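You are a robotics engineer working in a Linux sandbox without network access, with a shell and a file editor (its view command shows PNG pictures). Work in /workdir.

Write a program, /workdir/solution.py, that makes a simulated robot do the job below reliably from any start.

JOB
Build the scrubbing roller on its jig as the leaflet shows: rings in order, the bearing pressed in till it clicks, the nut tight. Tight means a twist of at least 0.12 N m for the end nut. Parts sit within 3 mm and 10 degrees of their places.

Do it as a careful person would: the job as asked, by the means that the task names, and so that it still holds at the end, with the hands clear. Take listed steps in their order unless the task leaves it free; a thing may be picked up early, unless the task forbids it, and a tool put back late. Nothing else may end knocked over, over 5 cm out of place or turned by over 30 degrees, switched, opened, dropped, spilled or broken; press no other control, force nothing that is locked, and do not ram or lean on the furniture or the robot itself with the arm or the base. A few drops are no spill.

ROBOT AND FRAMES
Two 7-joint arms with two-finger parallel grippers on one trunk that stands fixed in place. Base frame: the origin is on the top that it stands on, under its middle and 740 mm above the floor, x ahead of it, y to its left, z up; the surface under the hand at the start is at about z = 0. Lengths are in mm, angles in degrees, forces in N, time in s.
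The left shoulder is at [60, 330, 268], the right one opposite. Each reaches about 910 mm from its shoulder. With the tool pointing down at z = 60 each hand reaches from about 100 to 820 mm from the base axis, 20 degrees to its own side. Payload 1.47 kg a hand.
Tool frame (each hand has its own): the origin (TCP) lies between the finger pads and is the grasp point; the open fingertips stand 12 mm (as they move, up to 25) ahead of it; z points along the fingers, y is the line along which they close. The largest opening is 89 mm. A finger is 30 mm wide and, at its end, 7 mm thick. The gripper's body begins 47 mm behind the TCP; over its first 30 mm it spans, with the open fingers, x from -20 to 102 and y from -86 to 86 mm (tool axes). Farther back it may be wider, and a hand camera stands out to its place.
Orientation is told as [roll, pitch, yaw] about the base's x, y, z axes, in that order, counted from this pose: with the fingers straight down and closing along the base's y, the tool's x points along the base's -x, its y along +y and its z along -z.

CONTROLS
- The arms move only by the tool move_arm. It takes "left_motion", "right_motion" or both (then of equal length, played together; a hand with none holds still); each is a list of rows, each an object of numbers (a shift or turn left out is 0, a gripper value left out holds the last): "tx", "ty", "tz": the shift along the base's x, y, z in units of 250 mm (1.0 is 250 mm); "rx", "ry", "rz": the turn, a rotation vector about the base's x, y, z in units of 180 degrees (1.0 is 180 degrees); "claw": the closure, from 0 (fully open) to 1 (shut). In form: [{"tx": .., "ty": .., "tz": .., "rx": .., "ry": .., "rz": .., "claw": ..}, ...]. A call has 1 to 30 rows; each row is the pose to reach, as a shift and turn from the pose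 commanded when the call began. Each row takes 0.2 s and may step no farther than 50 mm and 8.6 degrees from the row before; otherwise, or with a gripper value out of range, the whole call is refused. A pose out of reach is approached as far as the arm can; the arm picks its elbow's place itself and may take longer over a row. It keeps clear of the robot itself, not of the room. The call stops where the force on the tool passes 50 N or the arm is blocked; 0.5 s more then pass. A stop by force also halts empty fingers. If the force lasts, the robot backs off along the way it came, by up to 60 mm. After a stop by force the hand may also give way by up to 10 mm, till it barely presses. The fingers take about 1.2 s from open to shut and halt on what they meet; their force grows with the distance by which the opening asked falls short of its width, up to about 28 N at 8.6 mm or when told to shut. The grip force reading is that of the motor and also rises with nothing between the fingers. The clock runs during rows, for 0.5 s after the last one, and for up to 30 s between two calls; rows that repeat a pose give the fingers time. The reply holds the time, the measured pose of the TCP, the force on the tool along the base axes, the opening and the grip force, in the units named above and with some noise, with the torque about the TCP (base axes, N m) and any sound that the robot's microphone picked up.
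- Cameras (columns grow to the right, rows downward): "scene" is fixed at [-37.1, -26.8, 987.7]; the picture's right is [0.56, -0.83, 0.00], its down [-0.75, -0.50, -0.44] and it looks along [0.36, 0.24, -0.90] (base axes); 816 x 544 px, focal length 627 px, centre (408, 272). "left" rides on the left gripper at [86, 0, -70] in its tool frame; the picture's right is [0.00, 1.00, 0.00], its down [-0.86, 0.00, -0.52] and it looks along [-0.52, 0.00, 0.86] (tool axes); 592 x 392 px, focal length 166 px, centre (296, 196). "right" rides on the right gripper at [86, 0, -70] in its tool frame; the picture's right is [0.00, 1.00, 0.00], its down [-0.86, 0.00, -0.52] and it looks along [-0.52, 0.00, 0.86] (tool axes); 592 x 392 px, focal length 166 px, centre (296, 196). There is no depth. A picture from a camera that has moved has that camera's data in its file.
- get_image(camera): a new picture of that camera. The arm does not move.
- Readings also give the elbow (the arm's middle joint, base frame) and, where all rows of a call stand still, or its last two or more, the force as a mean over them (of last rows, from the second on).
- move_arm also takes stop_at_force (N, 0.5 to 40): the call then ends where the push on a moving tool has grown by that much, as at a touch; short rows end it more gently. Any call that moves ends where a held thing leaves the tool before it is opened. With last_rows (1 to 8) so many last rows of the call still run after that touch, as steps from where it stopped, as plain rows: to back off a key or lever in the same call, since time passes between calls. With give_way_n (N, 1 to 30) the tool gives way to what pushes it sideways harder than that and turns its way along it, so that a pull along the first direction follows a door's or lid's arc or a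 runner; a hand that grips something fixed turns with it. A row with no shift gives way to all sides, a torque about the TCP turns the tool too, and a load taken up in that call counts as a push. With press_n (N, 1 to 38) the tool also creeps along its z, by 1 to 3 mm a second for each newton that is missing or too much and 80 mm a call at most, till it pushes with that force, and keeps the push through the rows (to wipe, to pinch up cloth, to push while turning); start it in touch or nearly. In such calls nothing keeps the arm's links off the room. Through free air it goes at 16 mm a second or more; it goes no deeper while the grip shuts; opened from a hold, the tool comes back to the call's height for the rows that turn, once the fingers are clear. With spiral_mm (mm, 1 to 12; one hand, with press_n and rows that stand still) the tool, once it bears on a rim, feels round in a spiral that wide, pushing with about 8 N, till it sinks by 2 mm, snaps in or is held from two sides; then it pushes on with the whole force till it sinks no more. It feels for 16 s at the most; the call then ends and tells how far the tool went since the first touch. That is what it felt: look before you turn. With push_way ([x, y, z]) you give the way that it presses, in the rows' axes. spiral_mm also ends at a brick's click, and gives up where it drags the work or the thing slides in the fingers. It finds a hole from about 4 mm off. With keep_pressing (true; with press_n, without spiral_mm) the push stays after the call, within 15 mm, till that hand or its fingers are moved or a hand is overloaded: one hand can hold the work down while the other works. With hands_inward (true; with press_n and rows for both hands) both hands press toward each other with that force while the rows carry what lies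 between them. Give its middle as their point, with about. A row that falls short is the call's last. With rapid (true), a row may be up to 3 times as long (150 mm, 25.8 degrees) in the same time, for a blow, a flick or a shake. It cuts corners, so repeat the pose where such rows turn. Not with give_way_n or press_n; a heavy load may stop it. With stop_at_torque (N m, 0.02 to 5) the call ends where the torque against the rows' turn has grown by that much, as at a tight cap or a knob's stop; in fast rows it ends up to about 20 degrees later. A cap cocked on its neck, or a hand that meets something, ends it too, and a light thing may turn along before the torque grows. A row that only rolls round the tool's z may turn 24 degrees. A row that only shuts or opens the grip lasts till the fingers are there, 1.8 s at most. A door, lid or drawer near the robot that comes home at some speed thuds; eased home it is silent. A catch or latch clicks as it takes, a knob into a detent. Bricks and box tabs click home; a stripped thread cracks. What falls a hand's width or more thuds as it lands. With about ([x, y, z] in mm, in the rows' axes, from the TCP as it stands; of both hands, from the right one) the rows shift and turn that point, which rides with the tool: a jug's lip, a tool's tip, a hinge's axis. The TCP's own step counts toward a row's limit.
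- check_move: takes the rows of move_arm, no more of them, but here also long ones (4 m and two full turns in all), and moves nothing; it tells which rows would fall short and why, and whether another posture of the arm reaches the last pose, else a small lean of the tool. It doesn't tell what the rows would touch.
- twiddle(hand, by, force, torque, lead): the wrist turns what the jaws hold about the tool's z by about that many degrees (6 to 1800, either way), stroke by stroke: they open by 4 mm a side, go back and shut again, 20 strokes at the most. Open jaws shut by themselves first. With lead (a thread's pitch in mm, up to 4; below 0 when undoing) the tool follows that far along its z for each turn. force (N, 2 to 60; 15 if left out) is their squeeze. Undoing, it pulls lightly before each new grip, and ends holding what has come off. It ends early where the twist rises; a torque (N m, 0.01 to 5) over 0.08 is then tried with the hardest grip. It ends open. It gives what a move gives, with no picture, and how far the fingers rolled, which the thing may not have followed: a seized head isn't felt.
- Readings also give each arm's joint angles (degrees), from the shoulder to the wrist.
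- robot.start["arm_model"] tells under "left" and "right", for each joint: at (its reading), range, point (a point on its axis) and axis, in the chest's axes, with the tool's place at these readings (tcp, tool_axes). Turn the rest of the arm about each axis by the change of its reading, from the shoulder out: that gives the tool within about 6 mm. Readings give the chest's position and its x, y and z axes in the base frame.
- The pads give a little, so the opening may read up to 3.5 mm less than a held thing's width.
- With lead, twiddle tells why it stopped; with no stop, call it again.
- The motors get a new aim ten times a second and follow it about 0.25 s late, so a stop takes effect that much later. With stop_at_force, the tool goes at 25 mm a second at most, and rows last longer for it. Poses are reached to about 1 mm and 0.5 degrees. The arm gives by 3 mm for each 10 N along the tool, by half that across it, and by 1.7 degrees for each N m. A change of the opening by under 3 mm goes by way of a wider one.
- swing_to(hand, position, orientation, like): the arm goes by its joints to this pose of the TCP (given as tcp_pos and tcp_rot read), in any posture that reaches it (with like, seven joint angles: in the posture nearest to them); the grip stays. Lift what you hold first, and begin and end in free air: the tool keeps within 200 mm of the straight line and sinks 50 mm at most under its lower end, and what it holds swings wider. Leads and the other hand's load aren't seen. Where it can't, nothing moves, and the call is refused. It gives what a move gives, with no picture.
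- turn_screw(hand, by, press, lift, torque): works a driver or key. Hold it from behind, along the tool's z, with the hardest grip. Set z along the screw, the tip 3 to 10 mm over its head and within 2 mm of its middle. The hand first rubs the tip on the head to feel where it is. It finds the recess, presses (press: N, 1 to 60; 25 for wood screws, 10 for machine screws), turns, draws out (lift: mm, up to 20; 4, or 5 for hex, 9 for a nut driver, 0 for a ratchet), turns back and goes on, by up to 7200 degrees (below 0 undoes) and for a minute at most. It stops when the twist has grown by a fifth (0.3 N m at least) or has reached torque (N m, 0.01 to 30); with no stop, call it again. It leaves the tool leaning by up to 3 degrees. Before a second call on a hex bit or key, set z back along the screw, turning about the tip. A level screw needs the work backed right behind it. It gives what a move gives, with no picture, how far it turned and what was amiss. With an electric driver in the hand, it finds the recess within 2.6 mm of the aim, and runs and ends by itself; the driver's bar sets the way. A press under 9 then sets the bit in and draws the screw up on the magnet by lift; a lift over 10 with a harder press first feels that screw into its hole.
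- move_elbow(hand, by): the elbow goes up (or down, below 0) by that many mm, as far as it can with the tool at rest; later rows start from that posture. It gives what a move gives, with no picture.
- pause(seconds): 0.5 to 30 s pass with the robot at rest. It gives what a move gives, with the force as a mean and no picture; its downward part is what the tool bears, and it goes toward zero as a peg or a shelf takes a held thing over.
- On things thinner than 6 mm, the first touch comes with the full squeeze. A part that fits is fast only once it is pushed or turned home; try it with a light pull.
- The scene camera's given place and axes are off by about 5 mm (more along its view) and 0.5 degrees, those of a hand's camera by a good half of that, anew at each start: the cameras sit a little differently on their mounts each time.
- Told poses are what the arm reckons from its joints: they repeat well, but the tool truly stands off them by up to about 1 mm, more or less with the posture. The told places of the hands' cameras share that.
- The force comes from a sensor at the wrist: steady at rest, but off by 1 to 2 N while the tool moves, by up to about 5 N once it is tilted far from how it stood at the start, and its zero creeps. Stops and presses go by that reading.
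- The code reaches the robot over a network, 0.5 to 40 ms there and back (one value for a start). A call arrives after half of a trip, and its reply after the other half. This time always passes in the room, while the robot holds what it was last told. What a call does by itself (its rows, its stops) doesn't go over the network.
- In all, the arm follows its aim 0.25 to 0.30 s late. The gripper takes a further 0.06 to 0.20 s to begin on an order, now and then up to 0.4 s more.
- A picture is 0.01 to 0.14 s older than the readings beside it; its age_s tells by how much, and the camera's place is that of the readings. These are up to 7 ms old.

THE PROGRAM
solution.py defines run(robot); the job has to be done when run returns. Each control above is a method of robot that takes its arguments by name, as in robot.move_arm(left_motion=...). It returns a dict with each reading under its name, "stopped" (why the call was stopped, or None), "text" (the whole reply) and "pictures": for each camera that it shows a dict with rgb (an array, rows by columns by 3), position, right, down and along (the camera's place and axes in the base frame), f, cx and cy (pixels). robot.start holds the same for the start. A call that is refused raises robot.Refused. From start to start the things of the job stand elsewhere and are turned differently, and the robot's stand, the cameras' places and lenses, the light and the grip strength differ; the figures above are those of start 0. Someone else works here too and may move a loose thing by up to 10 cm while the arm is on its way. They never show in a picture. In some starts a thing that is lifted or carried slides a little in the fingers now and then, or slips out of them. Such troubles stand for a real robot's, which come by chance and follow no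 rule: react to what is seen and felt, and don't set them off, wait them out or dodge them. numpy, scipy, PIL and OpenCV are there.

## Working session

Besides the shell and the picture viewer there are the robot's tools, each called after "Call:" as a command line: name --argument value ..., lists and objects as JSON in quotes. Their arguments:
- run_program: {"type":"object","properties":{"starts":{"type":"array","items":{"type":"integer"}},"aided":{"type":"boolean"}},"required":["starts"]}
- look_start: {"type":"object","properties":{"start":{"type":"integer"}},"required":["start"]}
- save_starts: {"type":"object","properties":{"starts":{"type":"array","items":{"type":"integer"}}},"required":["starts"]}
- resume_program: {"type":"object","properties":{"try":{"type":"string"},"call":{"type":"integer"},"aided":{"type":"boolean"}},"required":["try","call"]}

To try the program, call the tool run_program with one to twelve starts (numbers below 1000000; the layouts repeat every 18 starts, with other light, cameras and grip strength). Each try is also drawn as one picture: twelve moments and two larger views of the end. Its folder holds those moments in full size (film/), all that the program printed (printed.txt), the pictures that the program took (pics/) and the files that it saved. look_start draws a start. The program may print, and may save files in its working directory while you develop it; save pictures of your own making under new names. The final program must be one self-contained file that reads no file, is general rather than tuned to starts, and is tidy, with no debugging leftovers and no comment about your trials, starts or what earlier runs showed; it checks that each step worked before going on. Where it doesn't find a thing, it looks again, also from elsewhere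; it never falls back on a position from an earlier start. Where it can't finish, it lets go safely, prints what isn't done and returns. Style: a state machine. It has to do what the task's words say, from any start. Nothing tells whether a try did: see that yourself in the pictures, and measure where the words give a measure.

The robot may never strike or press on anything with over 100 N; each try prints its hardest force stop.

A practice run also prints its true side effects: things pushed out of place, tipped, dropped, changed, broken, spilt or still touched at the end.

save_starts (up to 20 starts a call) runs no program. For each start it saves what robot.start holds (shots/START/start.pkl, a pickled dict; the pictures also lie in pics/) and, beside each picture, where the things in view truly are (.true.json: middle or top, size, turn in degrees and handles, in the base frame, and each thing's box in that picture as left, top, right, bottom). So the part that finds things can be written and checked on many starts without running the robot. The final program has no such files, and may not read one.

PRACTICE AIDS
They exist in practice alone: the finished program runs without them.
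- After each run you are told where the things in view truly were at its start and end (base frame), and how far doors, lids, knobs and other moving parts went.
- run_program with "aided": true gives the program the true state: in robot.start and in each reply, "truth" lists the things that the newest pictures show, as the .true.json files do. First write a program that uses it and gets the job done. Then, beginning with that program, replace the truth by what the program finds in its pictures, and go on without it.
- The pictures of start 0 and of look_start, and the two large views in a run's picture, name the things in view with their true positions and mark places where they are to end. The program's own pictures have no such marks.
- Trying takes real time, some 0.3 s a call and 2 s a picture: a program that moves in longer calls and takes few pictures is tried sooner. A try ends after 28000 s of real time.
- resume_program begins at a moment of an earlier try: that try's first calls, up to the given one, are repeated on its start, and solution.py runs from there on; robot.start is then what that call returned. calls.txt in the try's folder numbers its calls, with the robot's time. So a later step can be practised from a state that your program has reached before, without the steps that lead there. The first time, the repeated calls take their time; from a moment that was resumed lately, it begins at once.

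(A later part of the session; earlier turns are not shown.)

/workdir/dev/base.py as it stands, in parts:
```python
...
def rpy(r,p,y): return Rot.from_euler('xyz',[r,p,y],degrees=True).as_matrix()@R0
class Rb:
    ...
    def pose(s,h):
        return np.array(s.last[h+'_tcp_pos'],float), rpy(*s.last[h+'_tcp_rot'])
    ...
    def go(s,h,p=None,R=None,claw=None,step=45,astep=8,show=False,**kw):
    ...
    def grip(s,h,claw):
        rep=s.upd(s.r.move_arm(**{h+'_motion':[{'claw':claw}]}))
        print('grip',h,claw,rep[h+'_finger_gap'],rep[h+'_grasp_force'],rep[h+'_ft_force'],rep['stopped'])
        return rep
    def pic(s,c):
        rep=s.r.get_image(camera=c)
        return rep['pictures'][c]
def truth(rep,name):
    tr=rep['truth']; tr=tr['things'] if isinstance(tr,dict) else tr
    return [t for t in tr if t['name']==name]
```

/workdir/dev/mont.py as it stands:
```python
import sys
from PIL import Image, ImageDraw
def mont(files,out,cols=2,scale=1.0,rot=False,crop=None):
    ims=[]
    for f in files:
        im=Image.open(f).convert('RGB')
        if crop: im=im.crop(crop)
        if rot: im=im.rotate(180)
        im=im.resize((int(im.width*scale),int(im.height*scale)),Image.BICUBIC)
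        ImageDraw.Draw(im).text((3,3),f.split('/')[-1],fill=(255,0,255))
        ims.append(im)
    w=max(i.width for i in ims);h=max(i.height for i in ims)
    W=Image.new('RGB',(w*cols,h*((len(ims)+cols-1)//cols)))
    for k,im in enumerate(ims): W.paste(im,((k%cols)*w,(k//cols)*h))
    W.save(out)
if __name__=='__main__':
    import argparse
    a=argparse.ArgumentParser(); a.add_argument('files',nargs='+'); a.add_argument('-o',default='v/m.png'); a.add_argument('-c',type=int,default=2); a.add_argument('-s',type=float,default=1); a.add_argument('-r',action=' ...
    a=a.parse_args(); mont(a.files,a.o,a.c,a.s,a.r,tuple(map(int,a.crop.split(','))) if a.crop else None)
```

View /workdir/v/a.png

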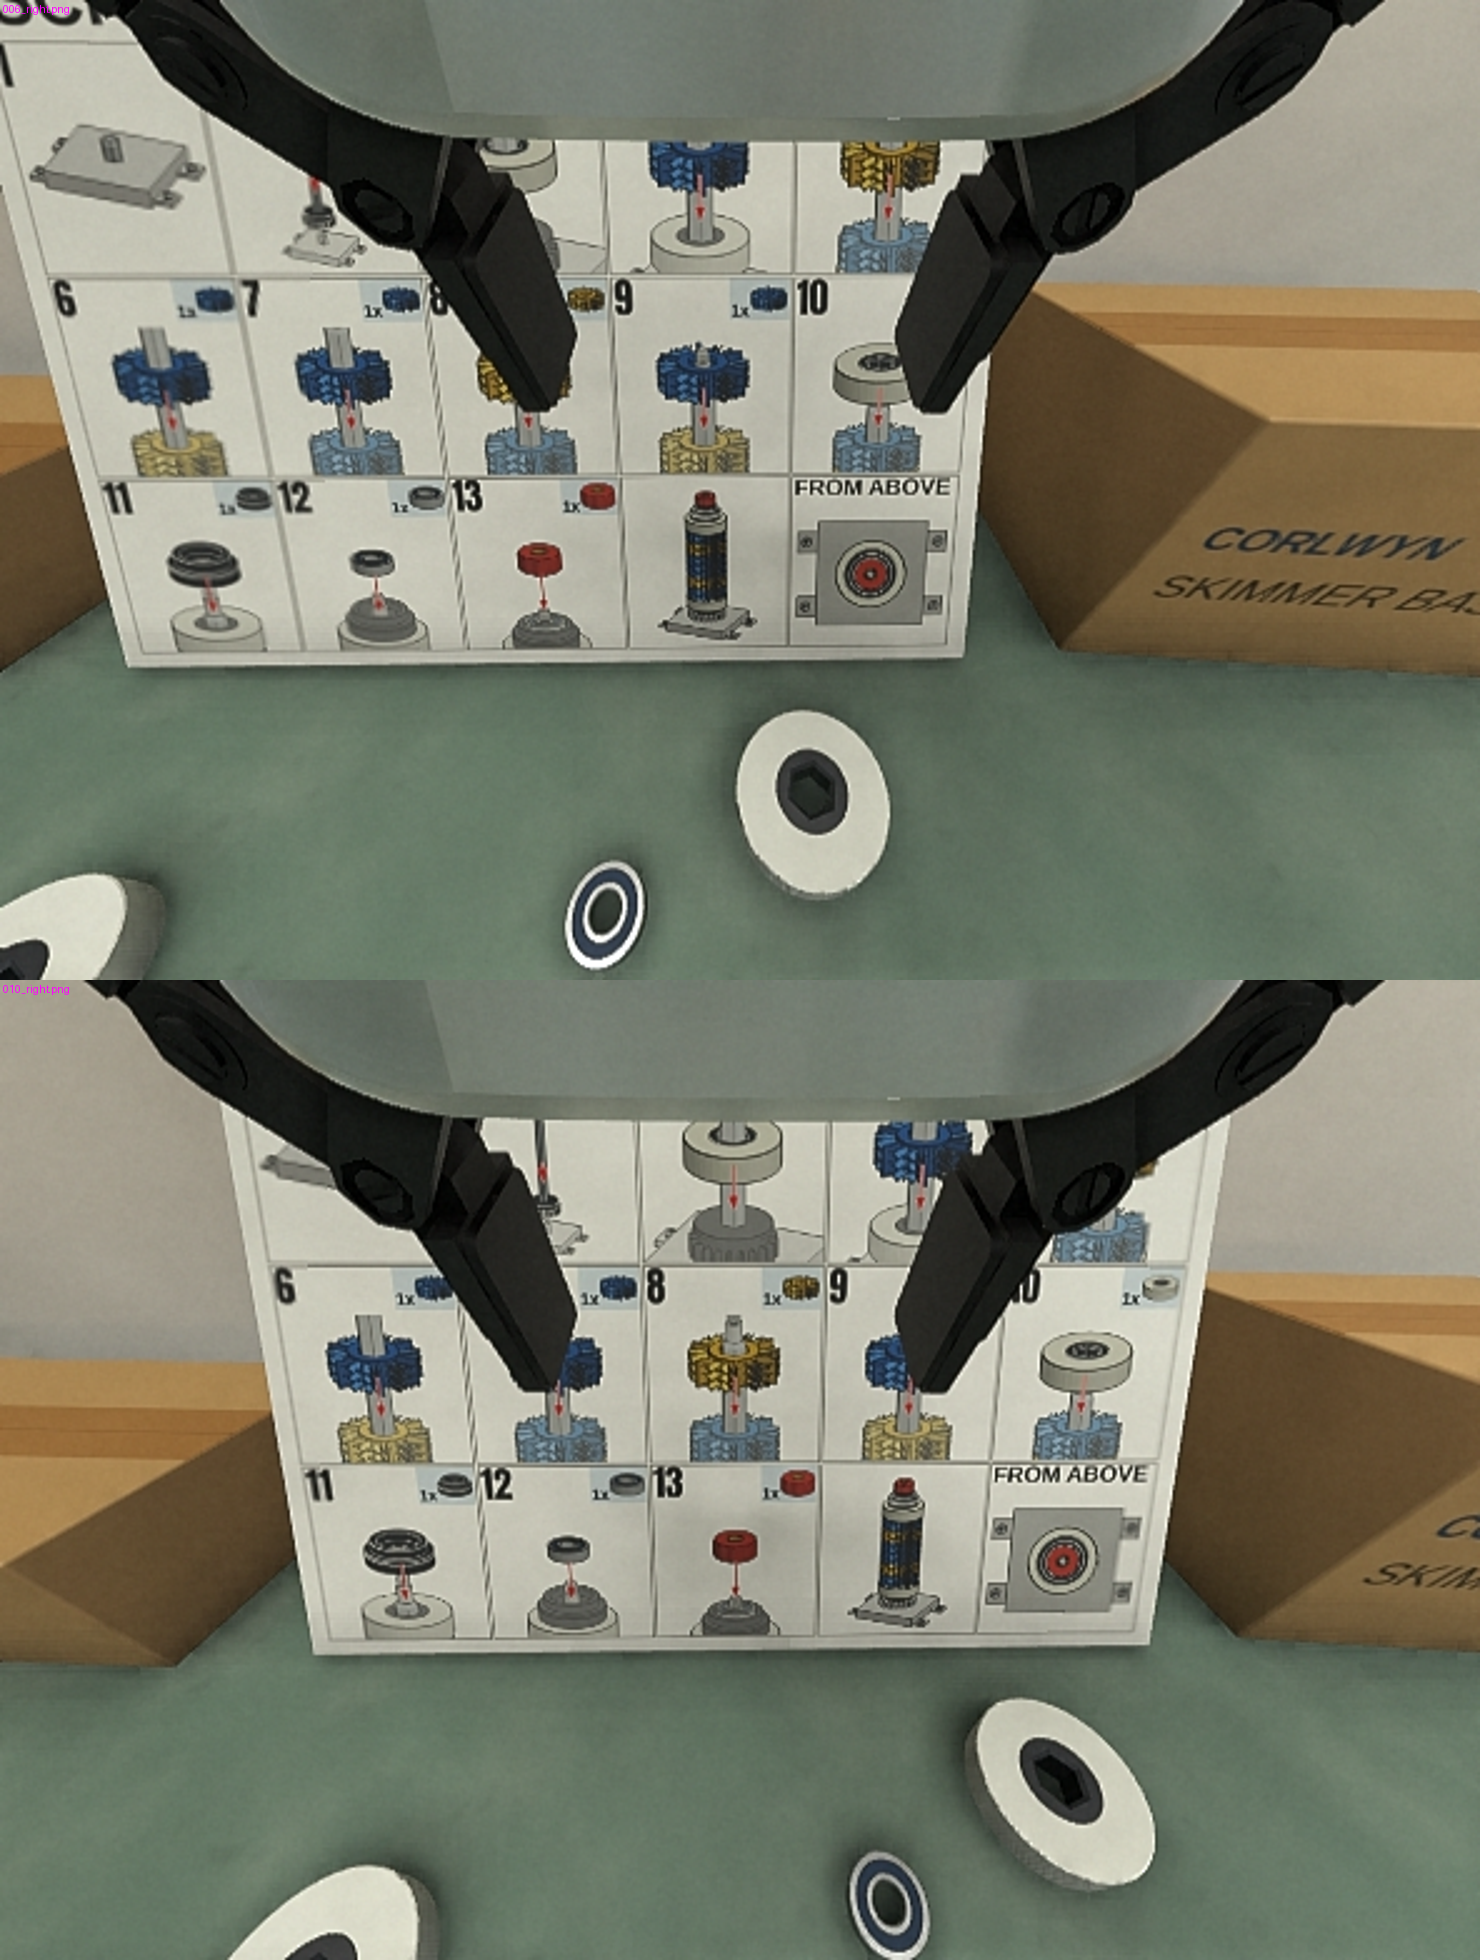

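View /workdir/v/b.png

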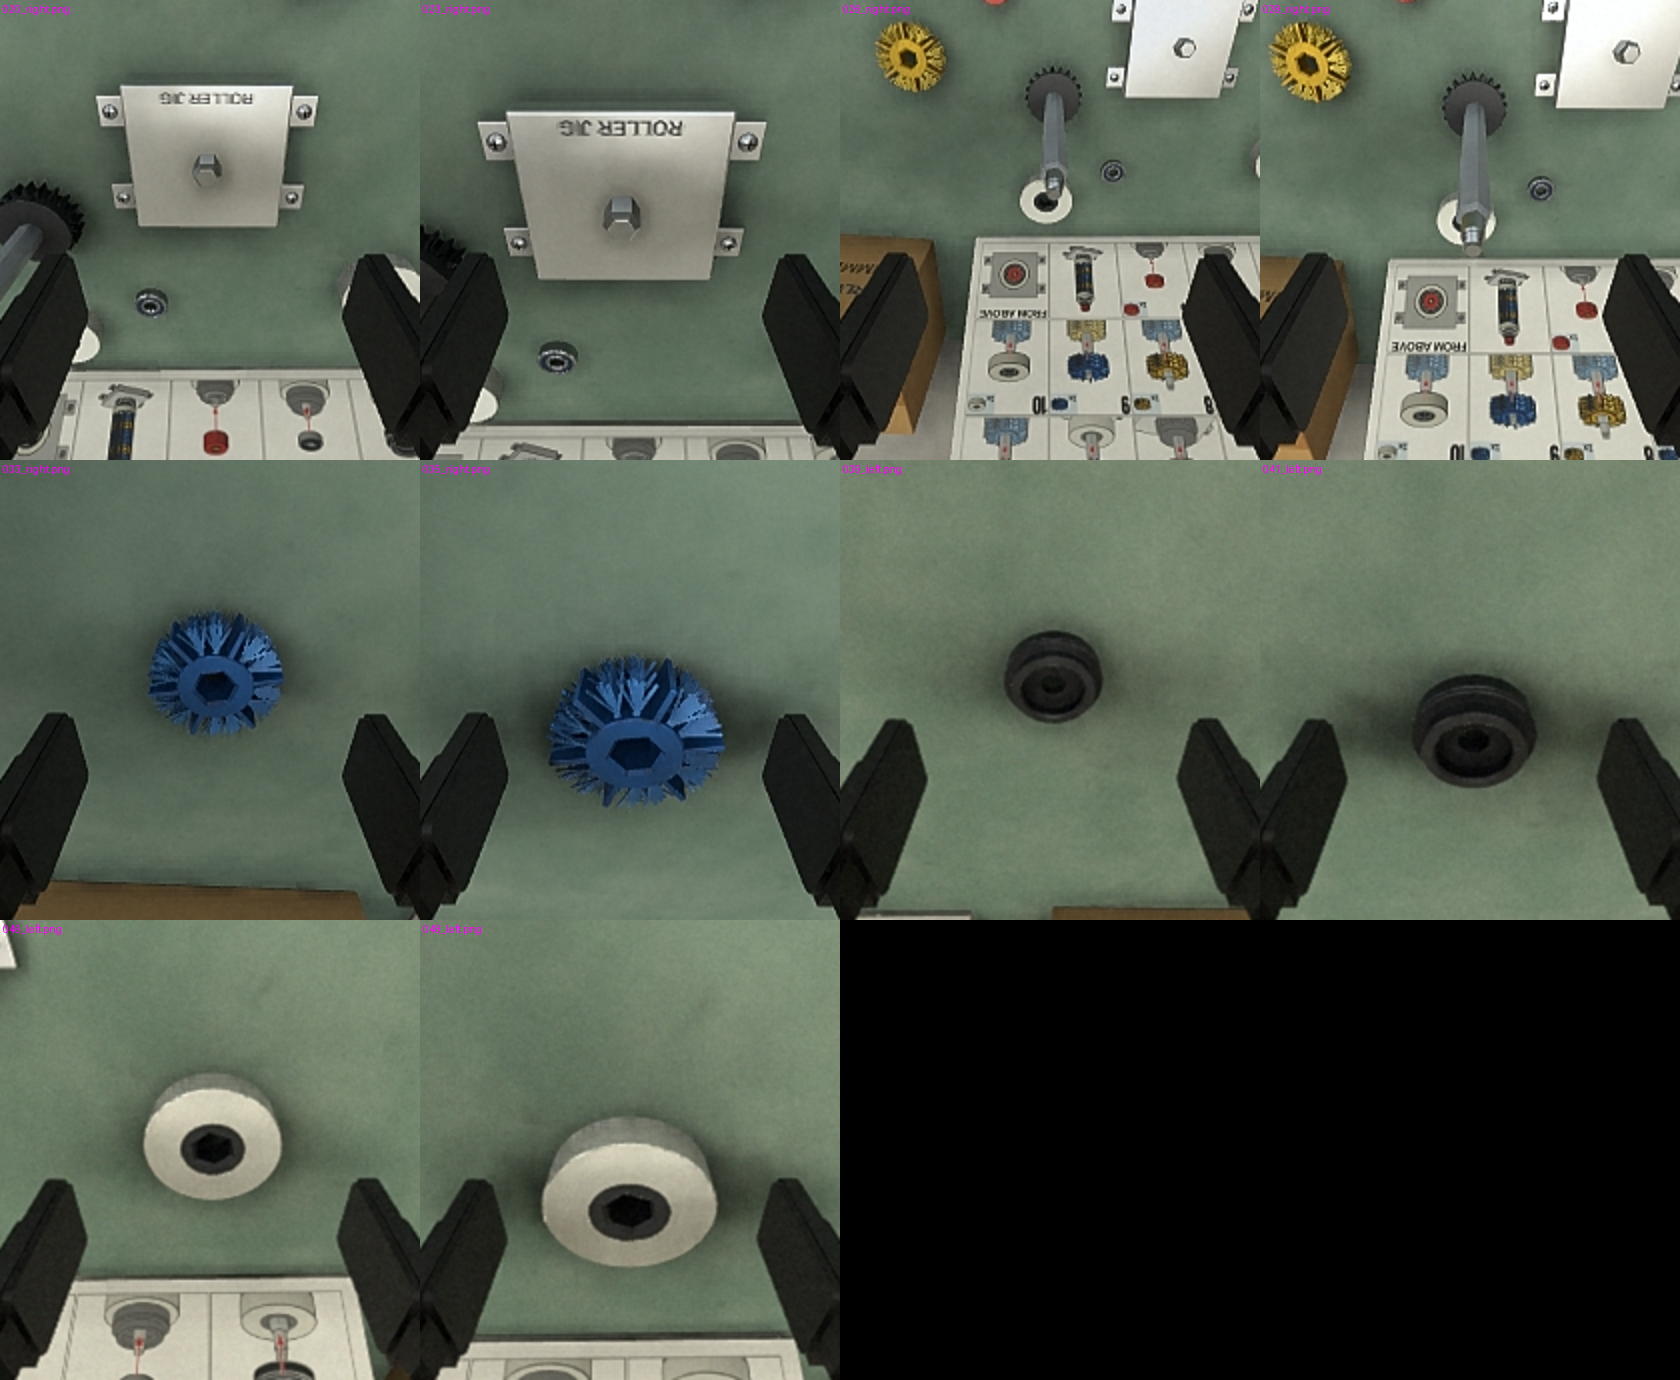

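```bash
cd /workdir; cat > dev/tools.py <<'E'
import json, numpy as np, cv2
from PIL import Image
def load(f):
    d=json.load(open(f.replace('.png','.json')))
    p={k:(np.array(v,float) if isinstance(v,list) else v) for k,v in d.items()}
    p['rgb']=np.array(Image.open(f).convert('RGB'))
    return p
def proj(p,X):
    d=np.asarray(X,float)-p['position']
    z=d@p['along']
    return np.stack([p['cx']+p['f']*(d@p['right'])/z, p['cy']+p['f']*(d@p['down'])/z],-1)
def ray(p,u,v):
    d=p['along']+p['right']*(u-p['cx'])/p['f']+p['down']*(v-p['cy'])/p['f']
    return d/np.linalg.norm(d)
def back(p,u,v,z):
    d=ray(p,u,v); return p['position']+d*(z-p['position'][2])/d[2]
def plane(p,c,e1,e2,half,res,grid=0):
    """image columns along e1, rows along e2"""
    hx,hy=(half,half) if np.isscalar(half) else half
    gx=np.arange(-hx,hx+1e-6,res); gy=np.arange(-hy,hy+1e-6,res)
    X=np.array(c,float)+gx[None,:,None]*np.array(e1,float)+gy[:,None,None]*np.array(e2,float)
    uv=(proj(p,X)-0.5).astype(np.float32)
    im=cv2.remap(p['rgb'],uv[...,0],uv[...,1],cv2.INTER_CUBIC)
    if grid:
        for a in np.arange(-(hx//grid)*grid,hx+1e-6,grid):
            for b in np.arange(-(hy//grid)*grid,hy+1e-6,grid):
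                cv2.circle(im,(int(round((a+hx)/res)),int(round((b+hy)/res))),2 if (a==0 or b==0) else 1,(255,0,255),-1)
    return im
def top(p,c,half,res,grid=0): return plane(p,c,[1,0,0],[0,-1,0],half,res,grid)
def gam(im,g=0.6): return (255*(im/255.)**g).astype(np.uint8)
def tile(ims,cols,out):
    h=max(i.shape[0] for i in ims); w=max(i.shape[1] for i in ims)
    W=np.zeros((h*((len(ims)+cols-1)//cols),w*cols,3),np.uint8)
    for k,i in enumerate(ims):
        if i.ndim==2: i=np.dstack([i]*3)
        W[(k//cols)*h:(k//cols)*h+i.shape[0],(k%cols)*w:(k%cols)*w+i.shape[1]]=i
    Image.fromarray(W).save(out)
E
cat > /tmp/a.py <<'E'
import sys; sys.path.insert(0,'dev')
from tools import *
P='runs/002_start0/pics/'
ims=[]
for f,z in (('020_right',15),('023_right',15),('028_right',15),('050_scene',15),('020_right',30),('023_right',30),('028_right',30),('050_scene',30)):
    ims.append(top(load(P+f+'.png'),[350,200,z],70,0.33,10))
ims.append(gam(top(load(P+'033_right.png'),[363,-171,18],35,0.165,5)))
ims.append(gam(top(load(P+'035_right.png'),[363,-171,18],35,0.165,5)))
ims.append(gam(top(load(P+'041_left.png'),[321,484,16],35,0.165,5)))
ims.append(gam(top(load(P+'048_left.png'),[457,328,16],35,0.165,5)))
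tile(ims,4,'v/a.png')
E
python3 /tmp/a.py
```

```text
(no output)
```

View /workdir/v/a.png

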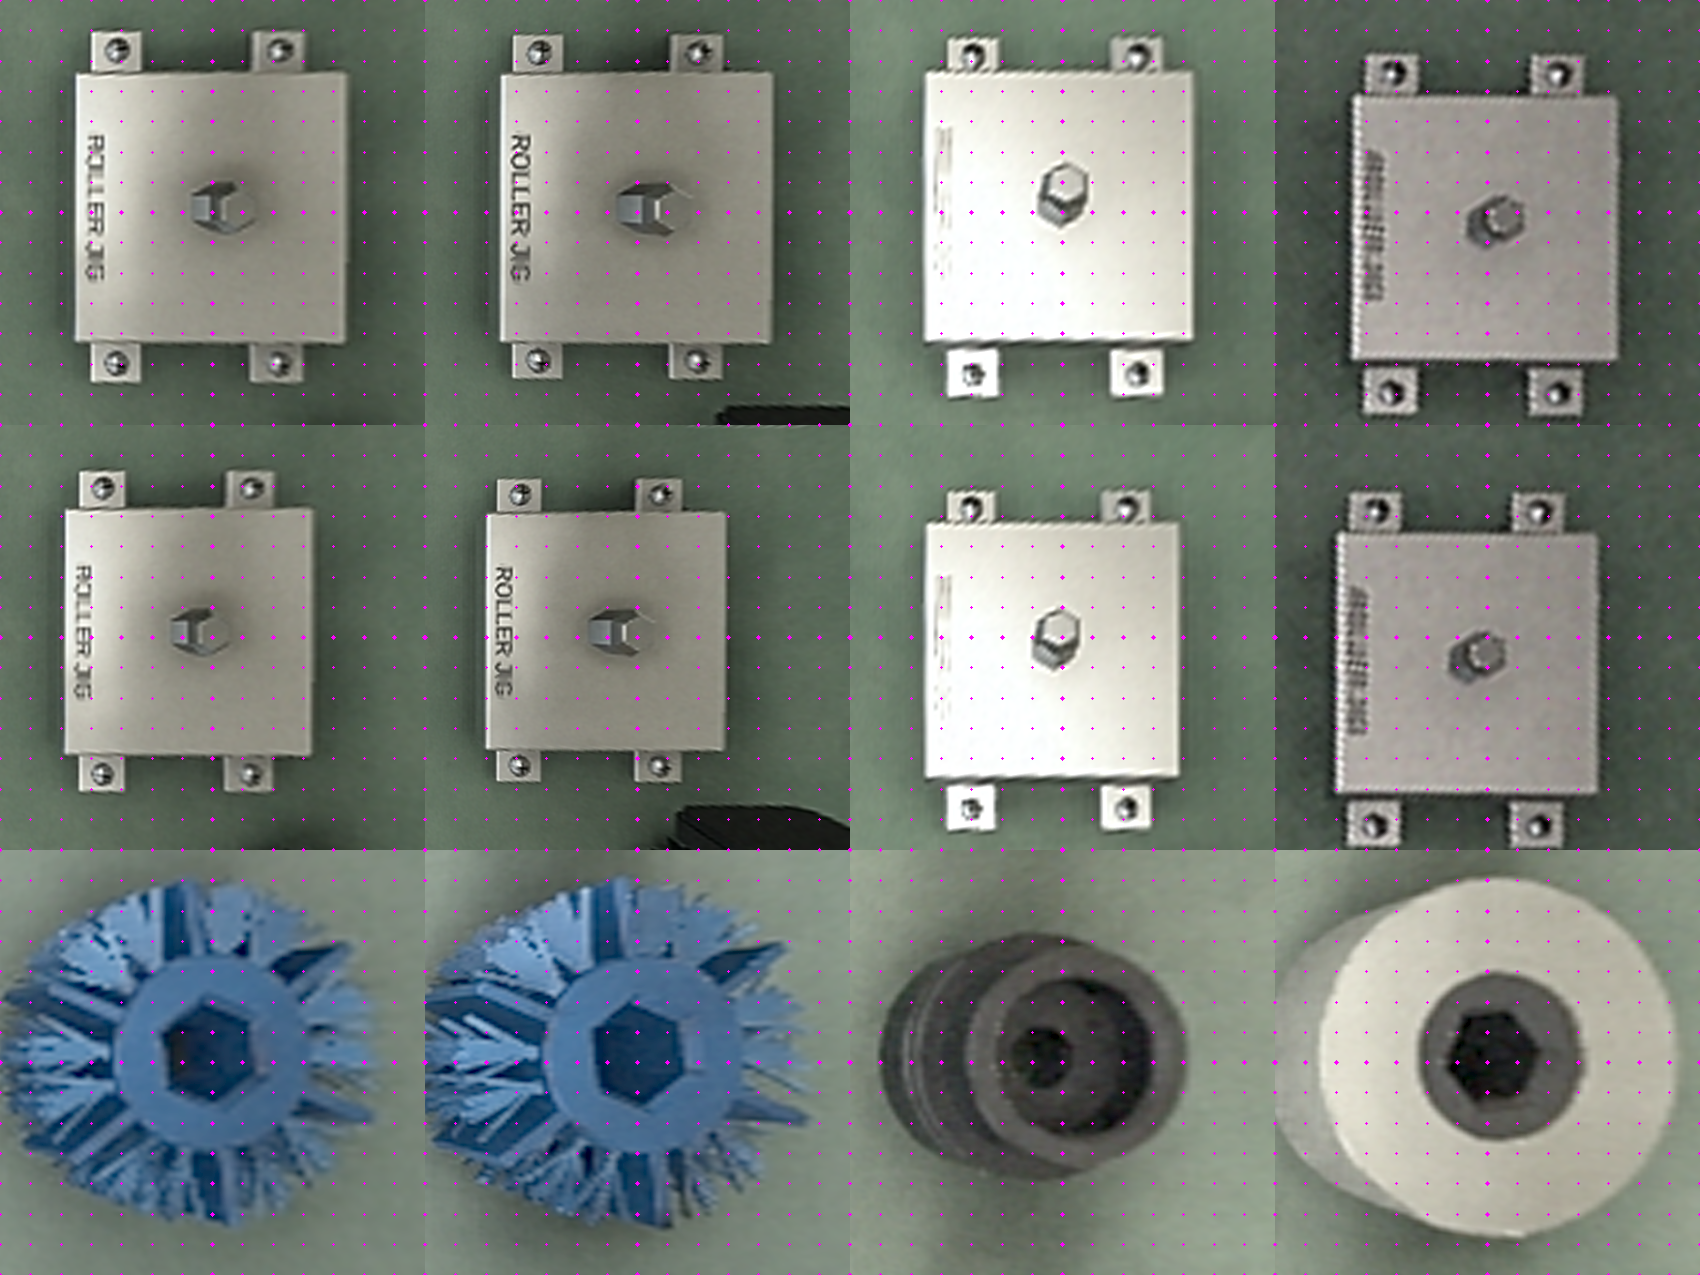

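```bash
cd /workdir; cat >> dev/base.py <<'E'
def fine(b,h,p,R,tol=0.3,n=3):
    for i in range(n):
        b.go(h,p,R)
        q,Q=b.pose(h)
        if np.linalg.norm(q-np.array(p))<tol: break
def show(b,*names,cam='scene'):
    r=b.r.get_image(camera=cam)
    for n in names:
        for t in truth(r,n): print('   TRUTH',t['name'],t['centre'],t['yaw'],t['tilt'],t['foot_top_z'])
E
cat > dev/e2.py <<'E'
def run(robot):
    b=Rb(robot)
    h='right'
    # core yaw 165 -> vertices at 45 (mod 60); flats normal at 15, 75. closing axis = yaw+90 -> yaw=-15
    R=rpy(0,0,-15)
    b.go(h,[395,89,260],R)
    b.go(h,[395+50,89-13,200],R); b.pic(h)
    b.go(h,[395+50,89-13,170],R); b.pic(h)
    b.go(h,[395,89,200],R)
    fine(b,h,[395,89,155],R); b.pic(h)
    print(b.grip(h,1.0)['text']); show(b,'roller core',cam=h)
    b.go(h,[395,89,260],R); show(b,'roller core',cam=h)
    R=rpy(0,0,30)
    b.go(h,[350,200,300],R); show(b,'roller core')
    b.go('left',[350,500,250],rpy(0,0,-90))
    b.go('left',[350,330,130],rpy(0,0,-90))
    b.pic('left')
    b.go('left',[350,330,160],Rot.from_euler('x',-30,degrees=True).as_matrix()@rpy(0,0,-90))
    b.pic('left')
    b.go('left',[350,500,300],rpy(0,0,-90))
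    fine(b,h,[350,200,195],R); show(b,'roller core',cam=h)
    rep=b.go(h,[350,200,160],R,step=3,stop_at_force=5,show=True); show(b,'roller core',cam=h)
    b.grip(h,0.6); show(b,'roller core',cam=h)
    b.go(h,[350,200,260],R); show(b,'roller core',cam=h)
E
cat dev/base.py dev/e2.py > solution.py
```

```text
(no output)
```

Call:
run_program --starts '[0]' --aided true

```text
start 0: the program ran to its end; ended at 27 s after 32 calls; force stops 0; side effects: none; picture: runs/003_start0/film.png
truly, at the start (base frame, mm): roller core middle [395.0, 89.0, 94.0], turned 165.0 degrees; climbing ring middle [457.0, 328.0, 8.0], turned -172.0 degrees; blue brush ring middle [197.0, 98.0, 9.0], turned -151.0 degrees; yellow brush ring middle [142.0, 234.0, 9.0], turned 89.0 degrees; blue brush ring middle [235.0, 248.0, 9.0], turned -62.0 degrees; blue brush ring middle [363.0, -171.0, 9.0], turned -142.0 degrees; yellow brush ring middle [361.0, -38.0, 9.0], turned 122.0 degrees; blue brush ring middle [185.0, 404.0, 9.0], turned 37.0 degrees; climbing ring middle [509.0, 82.0, 8.0], turned -73.0 degrees; end disc middle [321.0, 484.0, 8.0], turned 115.0 degrees; roller bearing middle [477.0, 154.0, 4.0], turned -13.0 degrees; end nut middle [305.0, 41.0, 8.0], turned 30.0 degrees; carton of backwash hose middle [655.0, 650.0, 40.0], turned -92.0 degrees; roller leaflet middle [662.0, 206.0, 133.0], turned -89.0 degrees; carton of skimmer baskets middle [655.0, -200.0, 70.0], turned -94.0 degrees
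truly, at the end (base frame, mm): roller core middle [350.0, 200.0, 108.0], turned -150.0 degrees; climbing ring middle [457.0, 328.0, 8.0], turned -172.0 degrees; blue brush ring middle [197.0, 98.0, 9.0], turned -151.0 degrees; yellow brush ring middle [142.0, 234.0, 9.0], turned 89.0 degrees; blue brush ring middle [235.0, 248.0, 9.0], turned -62.0 degrees; blue brush ring middle [363.0, -171.0, 9.0], turned -142.0 degrees; yellow brush ring middle [361.0, -38.0, 9.0], turned 122.0 degrees; blue brush ring middle [185.0, 404.0, 9.0], turned 37.0 degrees; climbing ring middle [509.0, 82.0, 8.0], turned -73.0 degrees; end disc middle [321.0, 484.0, 8.0], turned 115.0 degrees; roller bearing middle [477.0, 154.0, 4.0], turned -13.0 degrees; end nut middle [305.0, 41.0, 8.0], turned 30.0 degrees; roller leaflet middle [662.0, 206.0, 133.0], turned -89.0 degrees; carton of backwash hose middle [655.0, 650.0, 40.0], turned -92.0 degrees
 14.0 None t 11.2 1.5s
   TRUTH roller core [351.0, 202.0, 239.0] -150.0 0 [145.0, 333.0]
go left [350. 500. 250.] -> [350.4, 500.4, 250.2] [-0.1, 0.0, -90.0] F [0.4, 0.0, 0.1] gap 88.8 None t 14.2 2.1s
go left [350. 330. 130.] -> [349.4, 328.5, 129.2] [-0.2, 0.1, -89.9] F [0.0, 0.1, 0.1] gap 88.8 None t 15.8 1.0s
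go left [350. 330. 160.] -> [350.4, 331.1, 160.2] [0.6, -30.0, -90.2] F [-0.3, -0.1, 0.3] gap 88.8 None t 17.1 0.9s
go left [350. 500. 300.] -> [349.3, 500.1, 300.2] [0.0, -0.3, -89.9] F [0.0, -0.4, 0.0] gap 88.8 None t 18.7 1.1s
go right [350. 200. 195.] -> [349.6, 199.7, 195.0] [0.1, -0.2, 29.8] F [-0.1, 0.1, -1.0] gap 14.0 None t 20.0 0.9s
go right [350. 200. 195.] -> [350.2, 200.6, 195.3] [0.1, 0.3, 30.3] F [0.2, 0.2, -0.8] gap 14.0 None t 20.8 0.5s
go right [350. 200. 195.] -> [350.3, 200.3, 195.1] [-0.4, -0.2, 29.8] F [-0.3, 0.2, -0.6] gap 14.0 None t 21.6 0.5s
   TRUTH roller core [351.0, 201.0, 134.0] -150.0 0 [40.0, 229.0]
time_s: 24.5
left_tcp_pos: [349.7, 499.9, 300.1]
left_tcp_rot: [-0.2, -0.1, -89.8]
left_ft_force: [0.0, -0.1, 0.2]
left_wrist_torque: [0.02, 0.0, 0.0]
left_finger_gap: 88.8
left_grasp_force: 0.1
left_joint angles: [-24.3, -27.9, -4.9, 131.2, -2.3, 76.9, 62.2]
left_elbow: [-25.1, 297.1, 550.9]
right_tcp_pos: [349.4, 199.5, 168.7]
right_tcp_rot: [0.0, -0.1, 29.8]
right_ft_force: [-0.1, -0.2, 0.2]
right_wrist_torque: [-0.05, -0.02, 0.0]
right_finger_gap: 14.0
right_grasp_force: 28.6
right_joint angles: [50.6, 29.2, 13.6, 88.1, -7.4, 63.5, -143.9]
right_elbow: [170.0, -177.1, 499.0]
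right joints allow a turn about the tool's z of: [340.0, -40.0]
chest position: [0.1, -0.1, 268.0]
chest axes: [[1.0, 0.0, 0.0], [0.0, 1.0, 0.0], [0.0, 0.0, 1.0]]
stopped in row 12 (right hand): the force on the tool changed by as much as was asked; the commanded pose now lies on the row's line, as far along as the tool got
go right [350. 200. 160.] -> [349.4, 199.5, 168.7] [0.0, -0.1, 29.8] F [-0.1, -0.2, 0.2] gap 14.0 stopped in row 12 (right hand): the force on the tool changed by as much as was asked; the commanded pose now lies on the row's line, as far along as the tool got t 24.5 1.8s
   TRUTH roller core [350.0, 200.0, 108.0] -150.0 0 [14.0, 202.0]
grip right 0.6 35.2 0.1 [-0.2, 0.2, 0.0] None
   TRUTH roller core [350.0, 200.0, 108.0] -150.0 0 [14.0, 202.0]
go right [350. 200. 260.] -> [350.4, 200.2, 259.9] [0.1, 0.2, 30.4] F [-0.2, -0.1, -0.3] gap 35.2 None t 27.0 0.6s
   TRUTH roller core [350.0, 200.0, 108.0] -150.0 0 [14.0, 202.0]
```

```bash
cd /workdir; P=runs/003_start0/pics; ls $P/*.png; grep -E "^(go|grip|   TR)" runs/003_start0/printed.txt | head -20; python3 dev/mont.py $(ls $P/*_right.png $P/*_left.png | grep -v 000_) -s 1 -c 3 -o v/a.png
```

```text
runs/003_start0/pics/000_left.png
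runs/003_start0/pics/000_right.png
runs/003_start0/pics/000_scene.png
runs/003_start0/pics/003_right.png
runs/003_start0/pics/005_right.png
runs/003_start0/pics/011_right.png
runs/003_start0/pics/013_right.png
runs/003_start0/pics/015_right.png
runs/003_start0/pics/018_scene.png
runs/003_start0/pics/021_left.png
runs/003_start0/pics/024_left.png
runs/003_start0/pics/029_right.png
runs/003_start0/pics/032_right.png
runs/003_start0/pics/034_right.png
runs/003_start0/pics/036_right.png
go right [395.  89. 260.] -> [394.9, 89.9, 260.1] [-0.2, 0.1, -15.0] F [-0.1, 0.1, 0.3] gap 88.8 None t 1.0 0.5s
go right [445.  76. 200.] -> [445.2, 75.4, 199.9] [-0.1, 0.0, -14.9] F [-0.3, 0.2, 0.3] gap 88.8 None t 2.0 0.5s
go right [445.  76. 170.] -> [445.7, 75.8, 170.3] [0.0, -0.1, -15.0] F [0.0, 0.1, 0.1] gap 88.8 None t 2.7 0.4s
go right [395.  89. 200.] -> [393.6, 89.0, 199.6] [0.2, 0.0, -15.0] F [-0.4, 0.4, 0.1] gap 88.8 None t 3.8 0.5s
go right [395.  89. 155.] -> [395.9, 88.9, 155.3] [0.2, 0.1, -15.0] F [0.0, 0.1, 0.4] gap 88.8 None t 4.7 0.4s
go right [395.  89. 155.] -> [395.5, 89.0, 155.0] [0.2, 0.0, -15.0] F [-0.3, 0.1, 0.0] gap 88.8 None t 5.5 0.3s
go right [395.  89. 155.] -> [394.1, 89.1, 154.8] [-0.5, 0.0, -15.1] F [-0.1, 0.1, 0.1] gap 88.8 None t 6.3 0.6s
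grip right 1.0 14.0 27.8 [0.0, 0.0, -0.1] None
   TRUTH roller core [395.0, 89.0, 94.0] 165.0 0 [0.0, 188.0]
go right [395.  89. 260.] -> [394.8, 88.3, 259.7] [0.1, 0.1, -15.0] F [-0.3, -0.3, -1.0] gap 14.0 None t 9.4 0.8s
   TRUTH roller core [396.0, 89.0, 199.0] 165.0 0 [105.0, 293.0]
go right [350. 200. 300.] -> [350.4, 200.6, 299.5] [0.1, -0.2, 29.9] F [-0.3, 0.1, -0.6] gap 14.0 None t 11.2 1.5s
   TRUTH roller core [351.0, 202.0, 239.0] -150.0 0 [145.0, 333.0]
go left [350. 500. 250.] -> [350.4, 500.4, 250.2] [-0.1, 0.0, -90.0] F [0.4, 0.0, 0.1] gap 88.8 None t 14.2 2.1s
go left [350. 330. 130.] -> [349.4, 328.5, 129.2] [-0.2, 0.1, -89.9] F [0.0, 0.1, 0.1] gap 88.8 None t 15.8 1.0s
go left [350. 330. 160.] -> [350.4, 331.1, 160.2] [0.6, -30.0, -90.2] F [-0.3, -0.1, 0.3] gap 88.8 None t 17.1 0.9s
go left [350. 500. 300.] -> [349.3, 500.1, 300.2] [0.0, -0.3, -89.9] F [0.0, -0.4, 0.0] gap 88.8 None t 18.7 1.1s
go right [350. 200. 195.] -> [349.6, 199.7, 195.0] [0.1, -0.2, 29.8] F [-0.1, 0.1, -1.0] gap 14.0 None t 20.0 0.9s
go right [350. 200. 195.] -> [350.2, 200.6, 195.3] [0.1, 0.3, 30.3] F [0.2, 0.2, -0.8] gap 14.0 None t 20.8 0.5s
go right [350. 200. 195.] -> [350.3, 200.3, 195.1] [-0.4, -0.2, 29.8] F [-0.3, 0.2, -0.6] gap 14.0 None t 21.6 0.5s
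```

View /workdir/v/a.png

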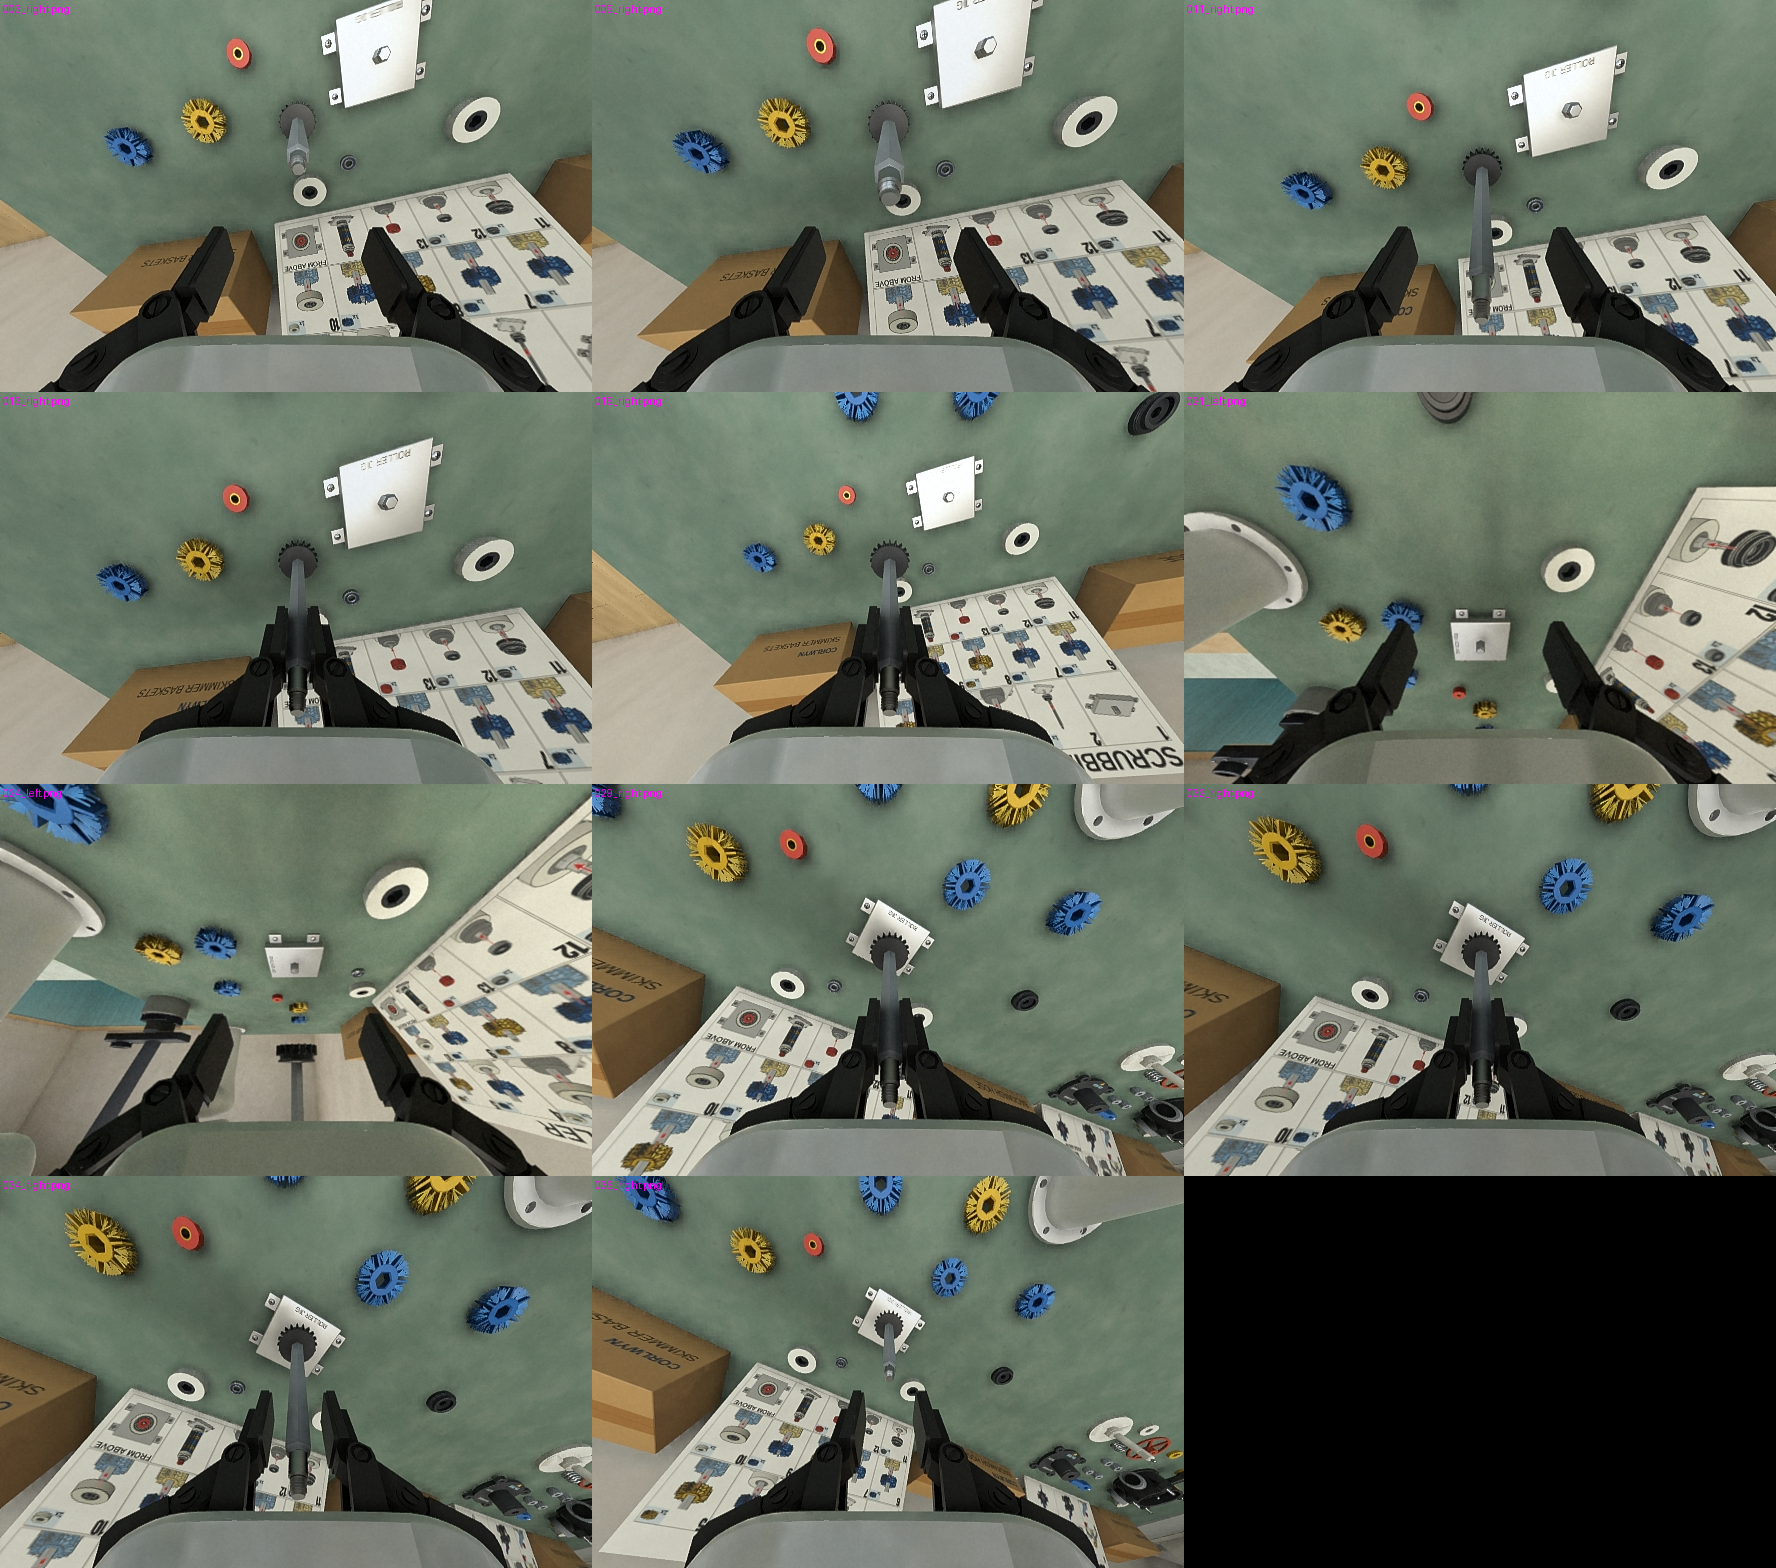

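```bash
cd /workdir; cat > /tmp/a.py <<'E'
import sys; sys.path.insert(0,'dev')
from tools import *
P='runs/003_start0/pics/'
ims=[]
def side(p,c,half,res):
    d=np.array(c,float)-p['position']; d[2]=0; d/=np.linalg.norm(d)
    return plane(p,c,[d[1],-d[0],0],[0,0,-1],half,res,5)
ims.append(gam(side(load(P+'011_right.png'),[395,89,170],(20,30),0.1)))
ims.append(gam(side(load(P+'034_right.png'),[350,200,184],(20,30),0.1)))
ims.append(gam(side(load(P+'024_left.png'),[351,202,145],(35,30),0.175)))
ims.append(gam(top(load(P+'005_right.png'),[395,89,188],20,0.1,5)))
ims.append(gam(top(load(P+'005_right.png'),[395,89,160],20,0.1,5)))
ims.append(gam(top(load(P+'011_right.png'),[395,89,16],40,0.2,5)))
ims.append(gam(top(load(P+'011_right.png'),[305,41,15],20,0.1,5)))
ims.append(gam(top(load('runs/002_start0/pics/006_right.png'),[477,154,8],20,0.1,5)))
tile(ims,4,'v/a.png')
E
python3 /tmp/a.py
cat > dev/e3.py <<'E'
def run(robot):
    b=Rb(robot)
    h='right'
    b.go('left',[350,550,330],rpy(0,0,-90))
    b.grip(h,0)
    # white ring (509,82) yaw -73: flats of 18-gon at yaw+90 -> tool yaw=-73+60=-13
    R=rpy(0,0,-13)
    b.go(h,[509,82,260],R)
    b.go(h,[509,82,60],R); b.pic(h)
    b.go(h,[509,82,23],R); 
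    b.grip(h,0.25); b.pic(h)
    b.grip(h,0.40); b.pic(h)
    b.grip(h,0.45); show(b,'climbing ring',cam=h)
    b.go(h,[509,82,260],R); show(b,'climbing ring',cam=h)
    R=rpy(0,0,-30)
    b.go(h,[350,200,260],R); show(b,'climbing ring',cam=h)
    b.go(h,[350,200,230],R); show(b,'climbing ring',cam=h)
    rep=b.go(h,[350,200,170],R,step=3,stop_at_force=5,show=True); show(b,'climbing ring','roller core',cam=h)
    print(b.grip(h,0.1)['text']); show(b,'climbing ring',cam=h)
    b.go(h,[350,200,260],R); show(b,'climbing ring',cam=h)
    b.grip(h,0)
    # blue ring (363,-171) yaw -142 
    R=rpy(0,0,-22)
    b.go(h,[363,-171,260],R)
    b.go(h,[363,-171,60],R); b.pic(h)
    b.go(h,[363,-171,23],R); 
    b.grip(h,0.25); 
    b.grip(h,0.40); b.pic(h)
    b.grip(h,0.45); show(b,'blue brush ring',cam=h)
    b.go(h,[363,-171,260],R); show(b,'blue brush ring',cam=h)
    R=rpy(0,0,-30)
    b.go(h,[350,200,260],R); show(b,'blue brush ring',cam=h)
    b.go(h,[350,200,230],R); 
    rep=b.go(h,[350,200,170],R,step=3,stop_at_force=5,show=True); show(b,'blue brush ring','roller core',cam=h)
    print(b.grip(h,0.1)['text']); show(b,'blue brush ring',cam=h)
    b.go(h,[350,200,260],R); show(b,'blue brush ring',cam=h)
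E
cat dev/base.py dev/e3.py > solution.py; tail -3 runs/003_start0/calls.txt
```

```text
30 25.6 s get_image
31 27.0 s move_arm
32 27.0 s get_image
```

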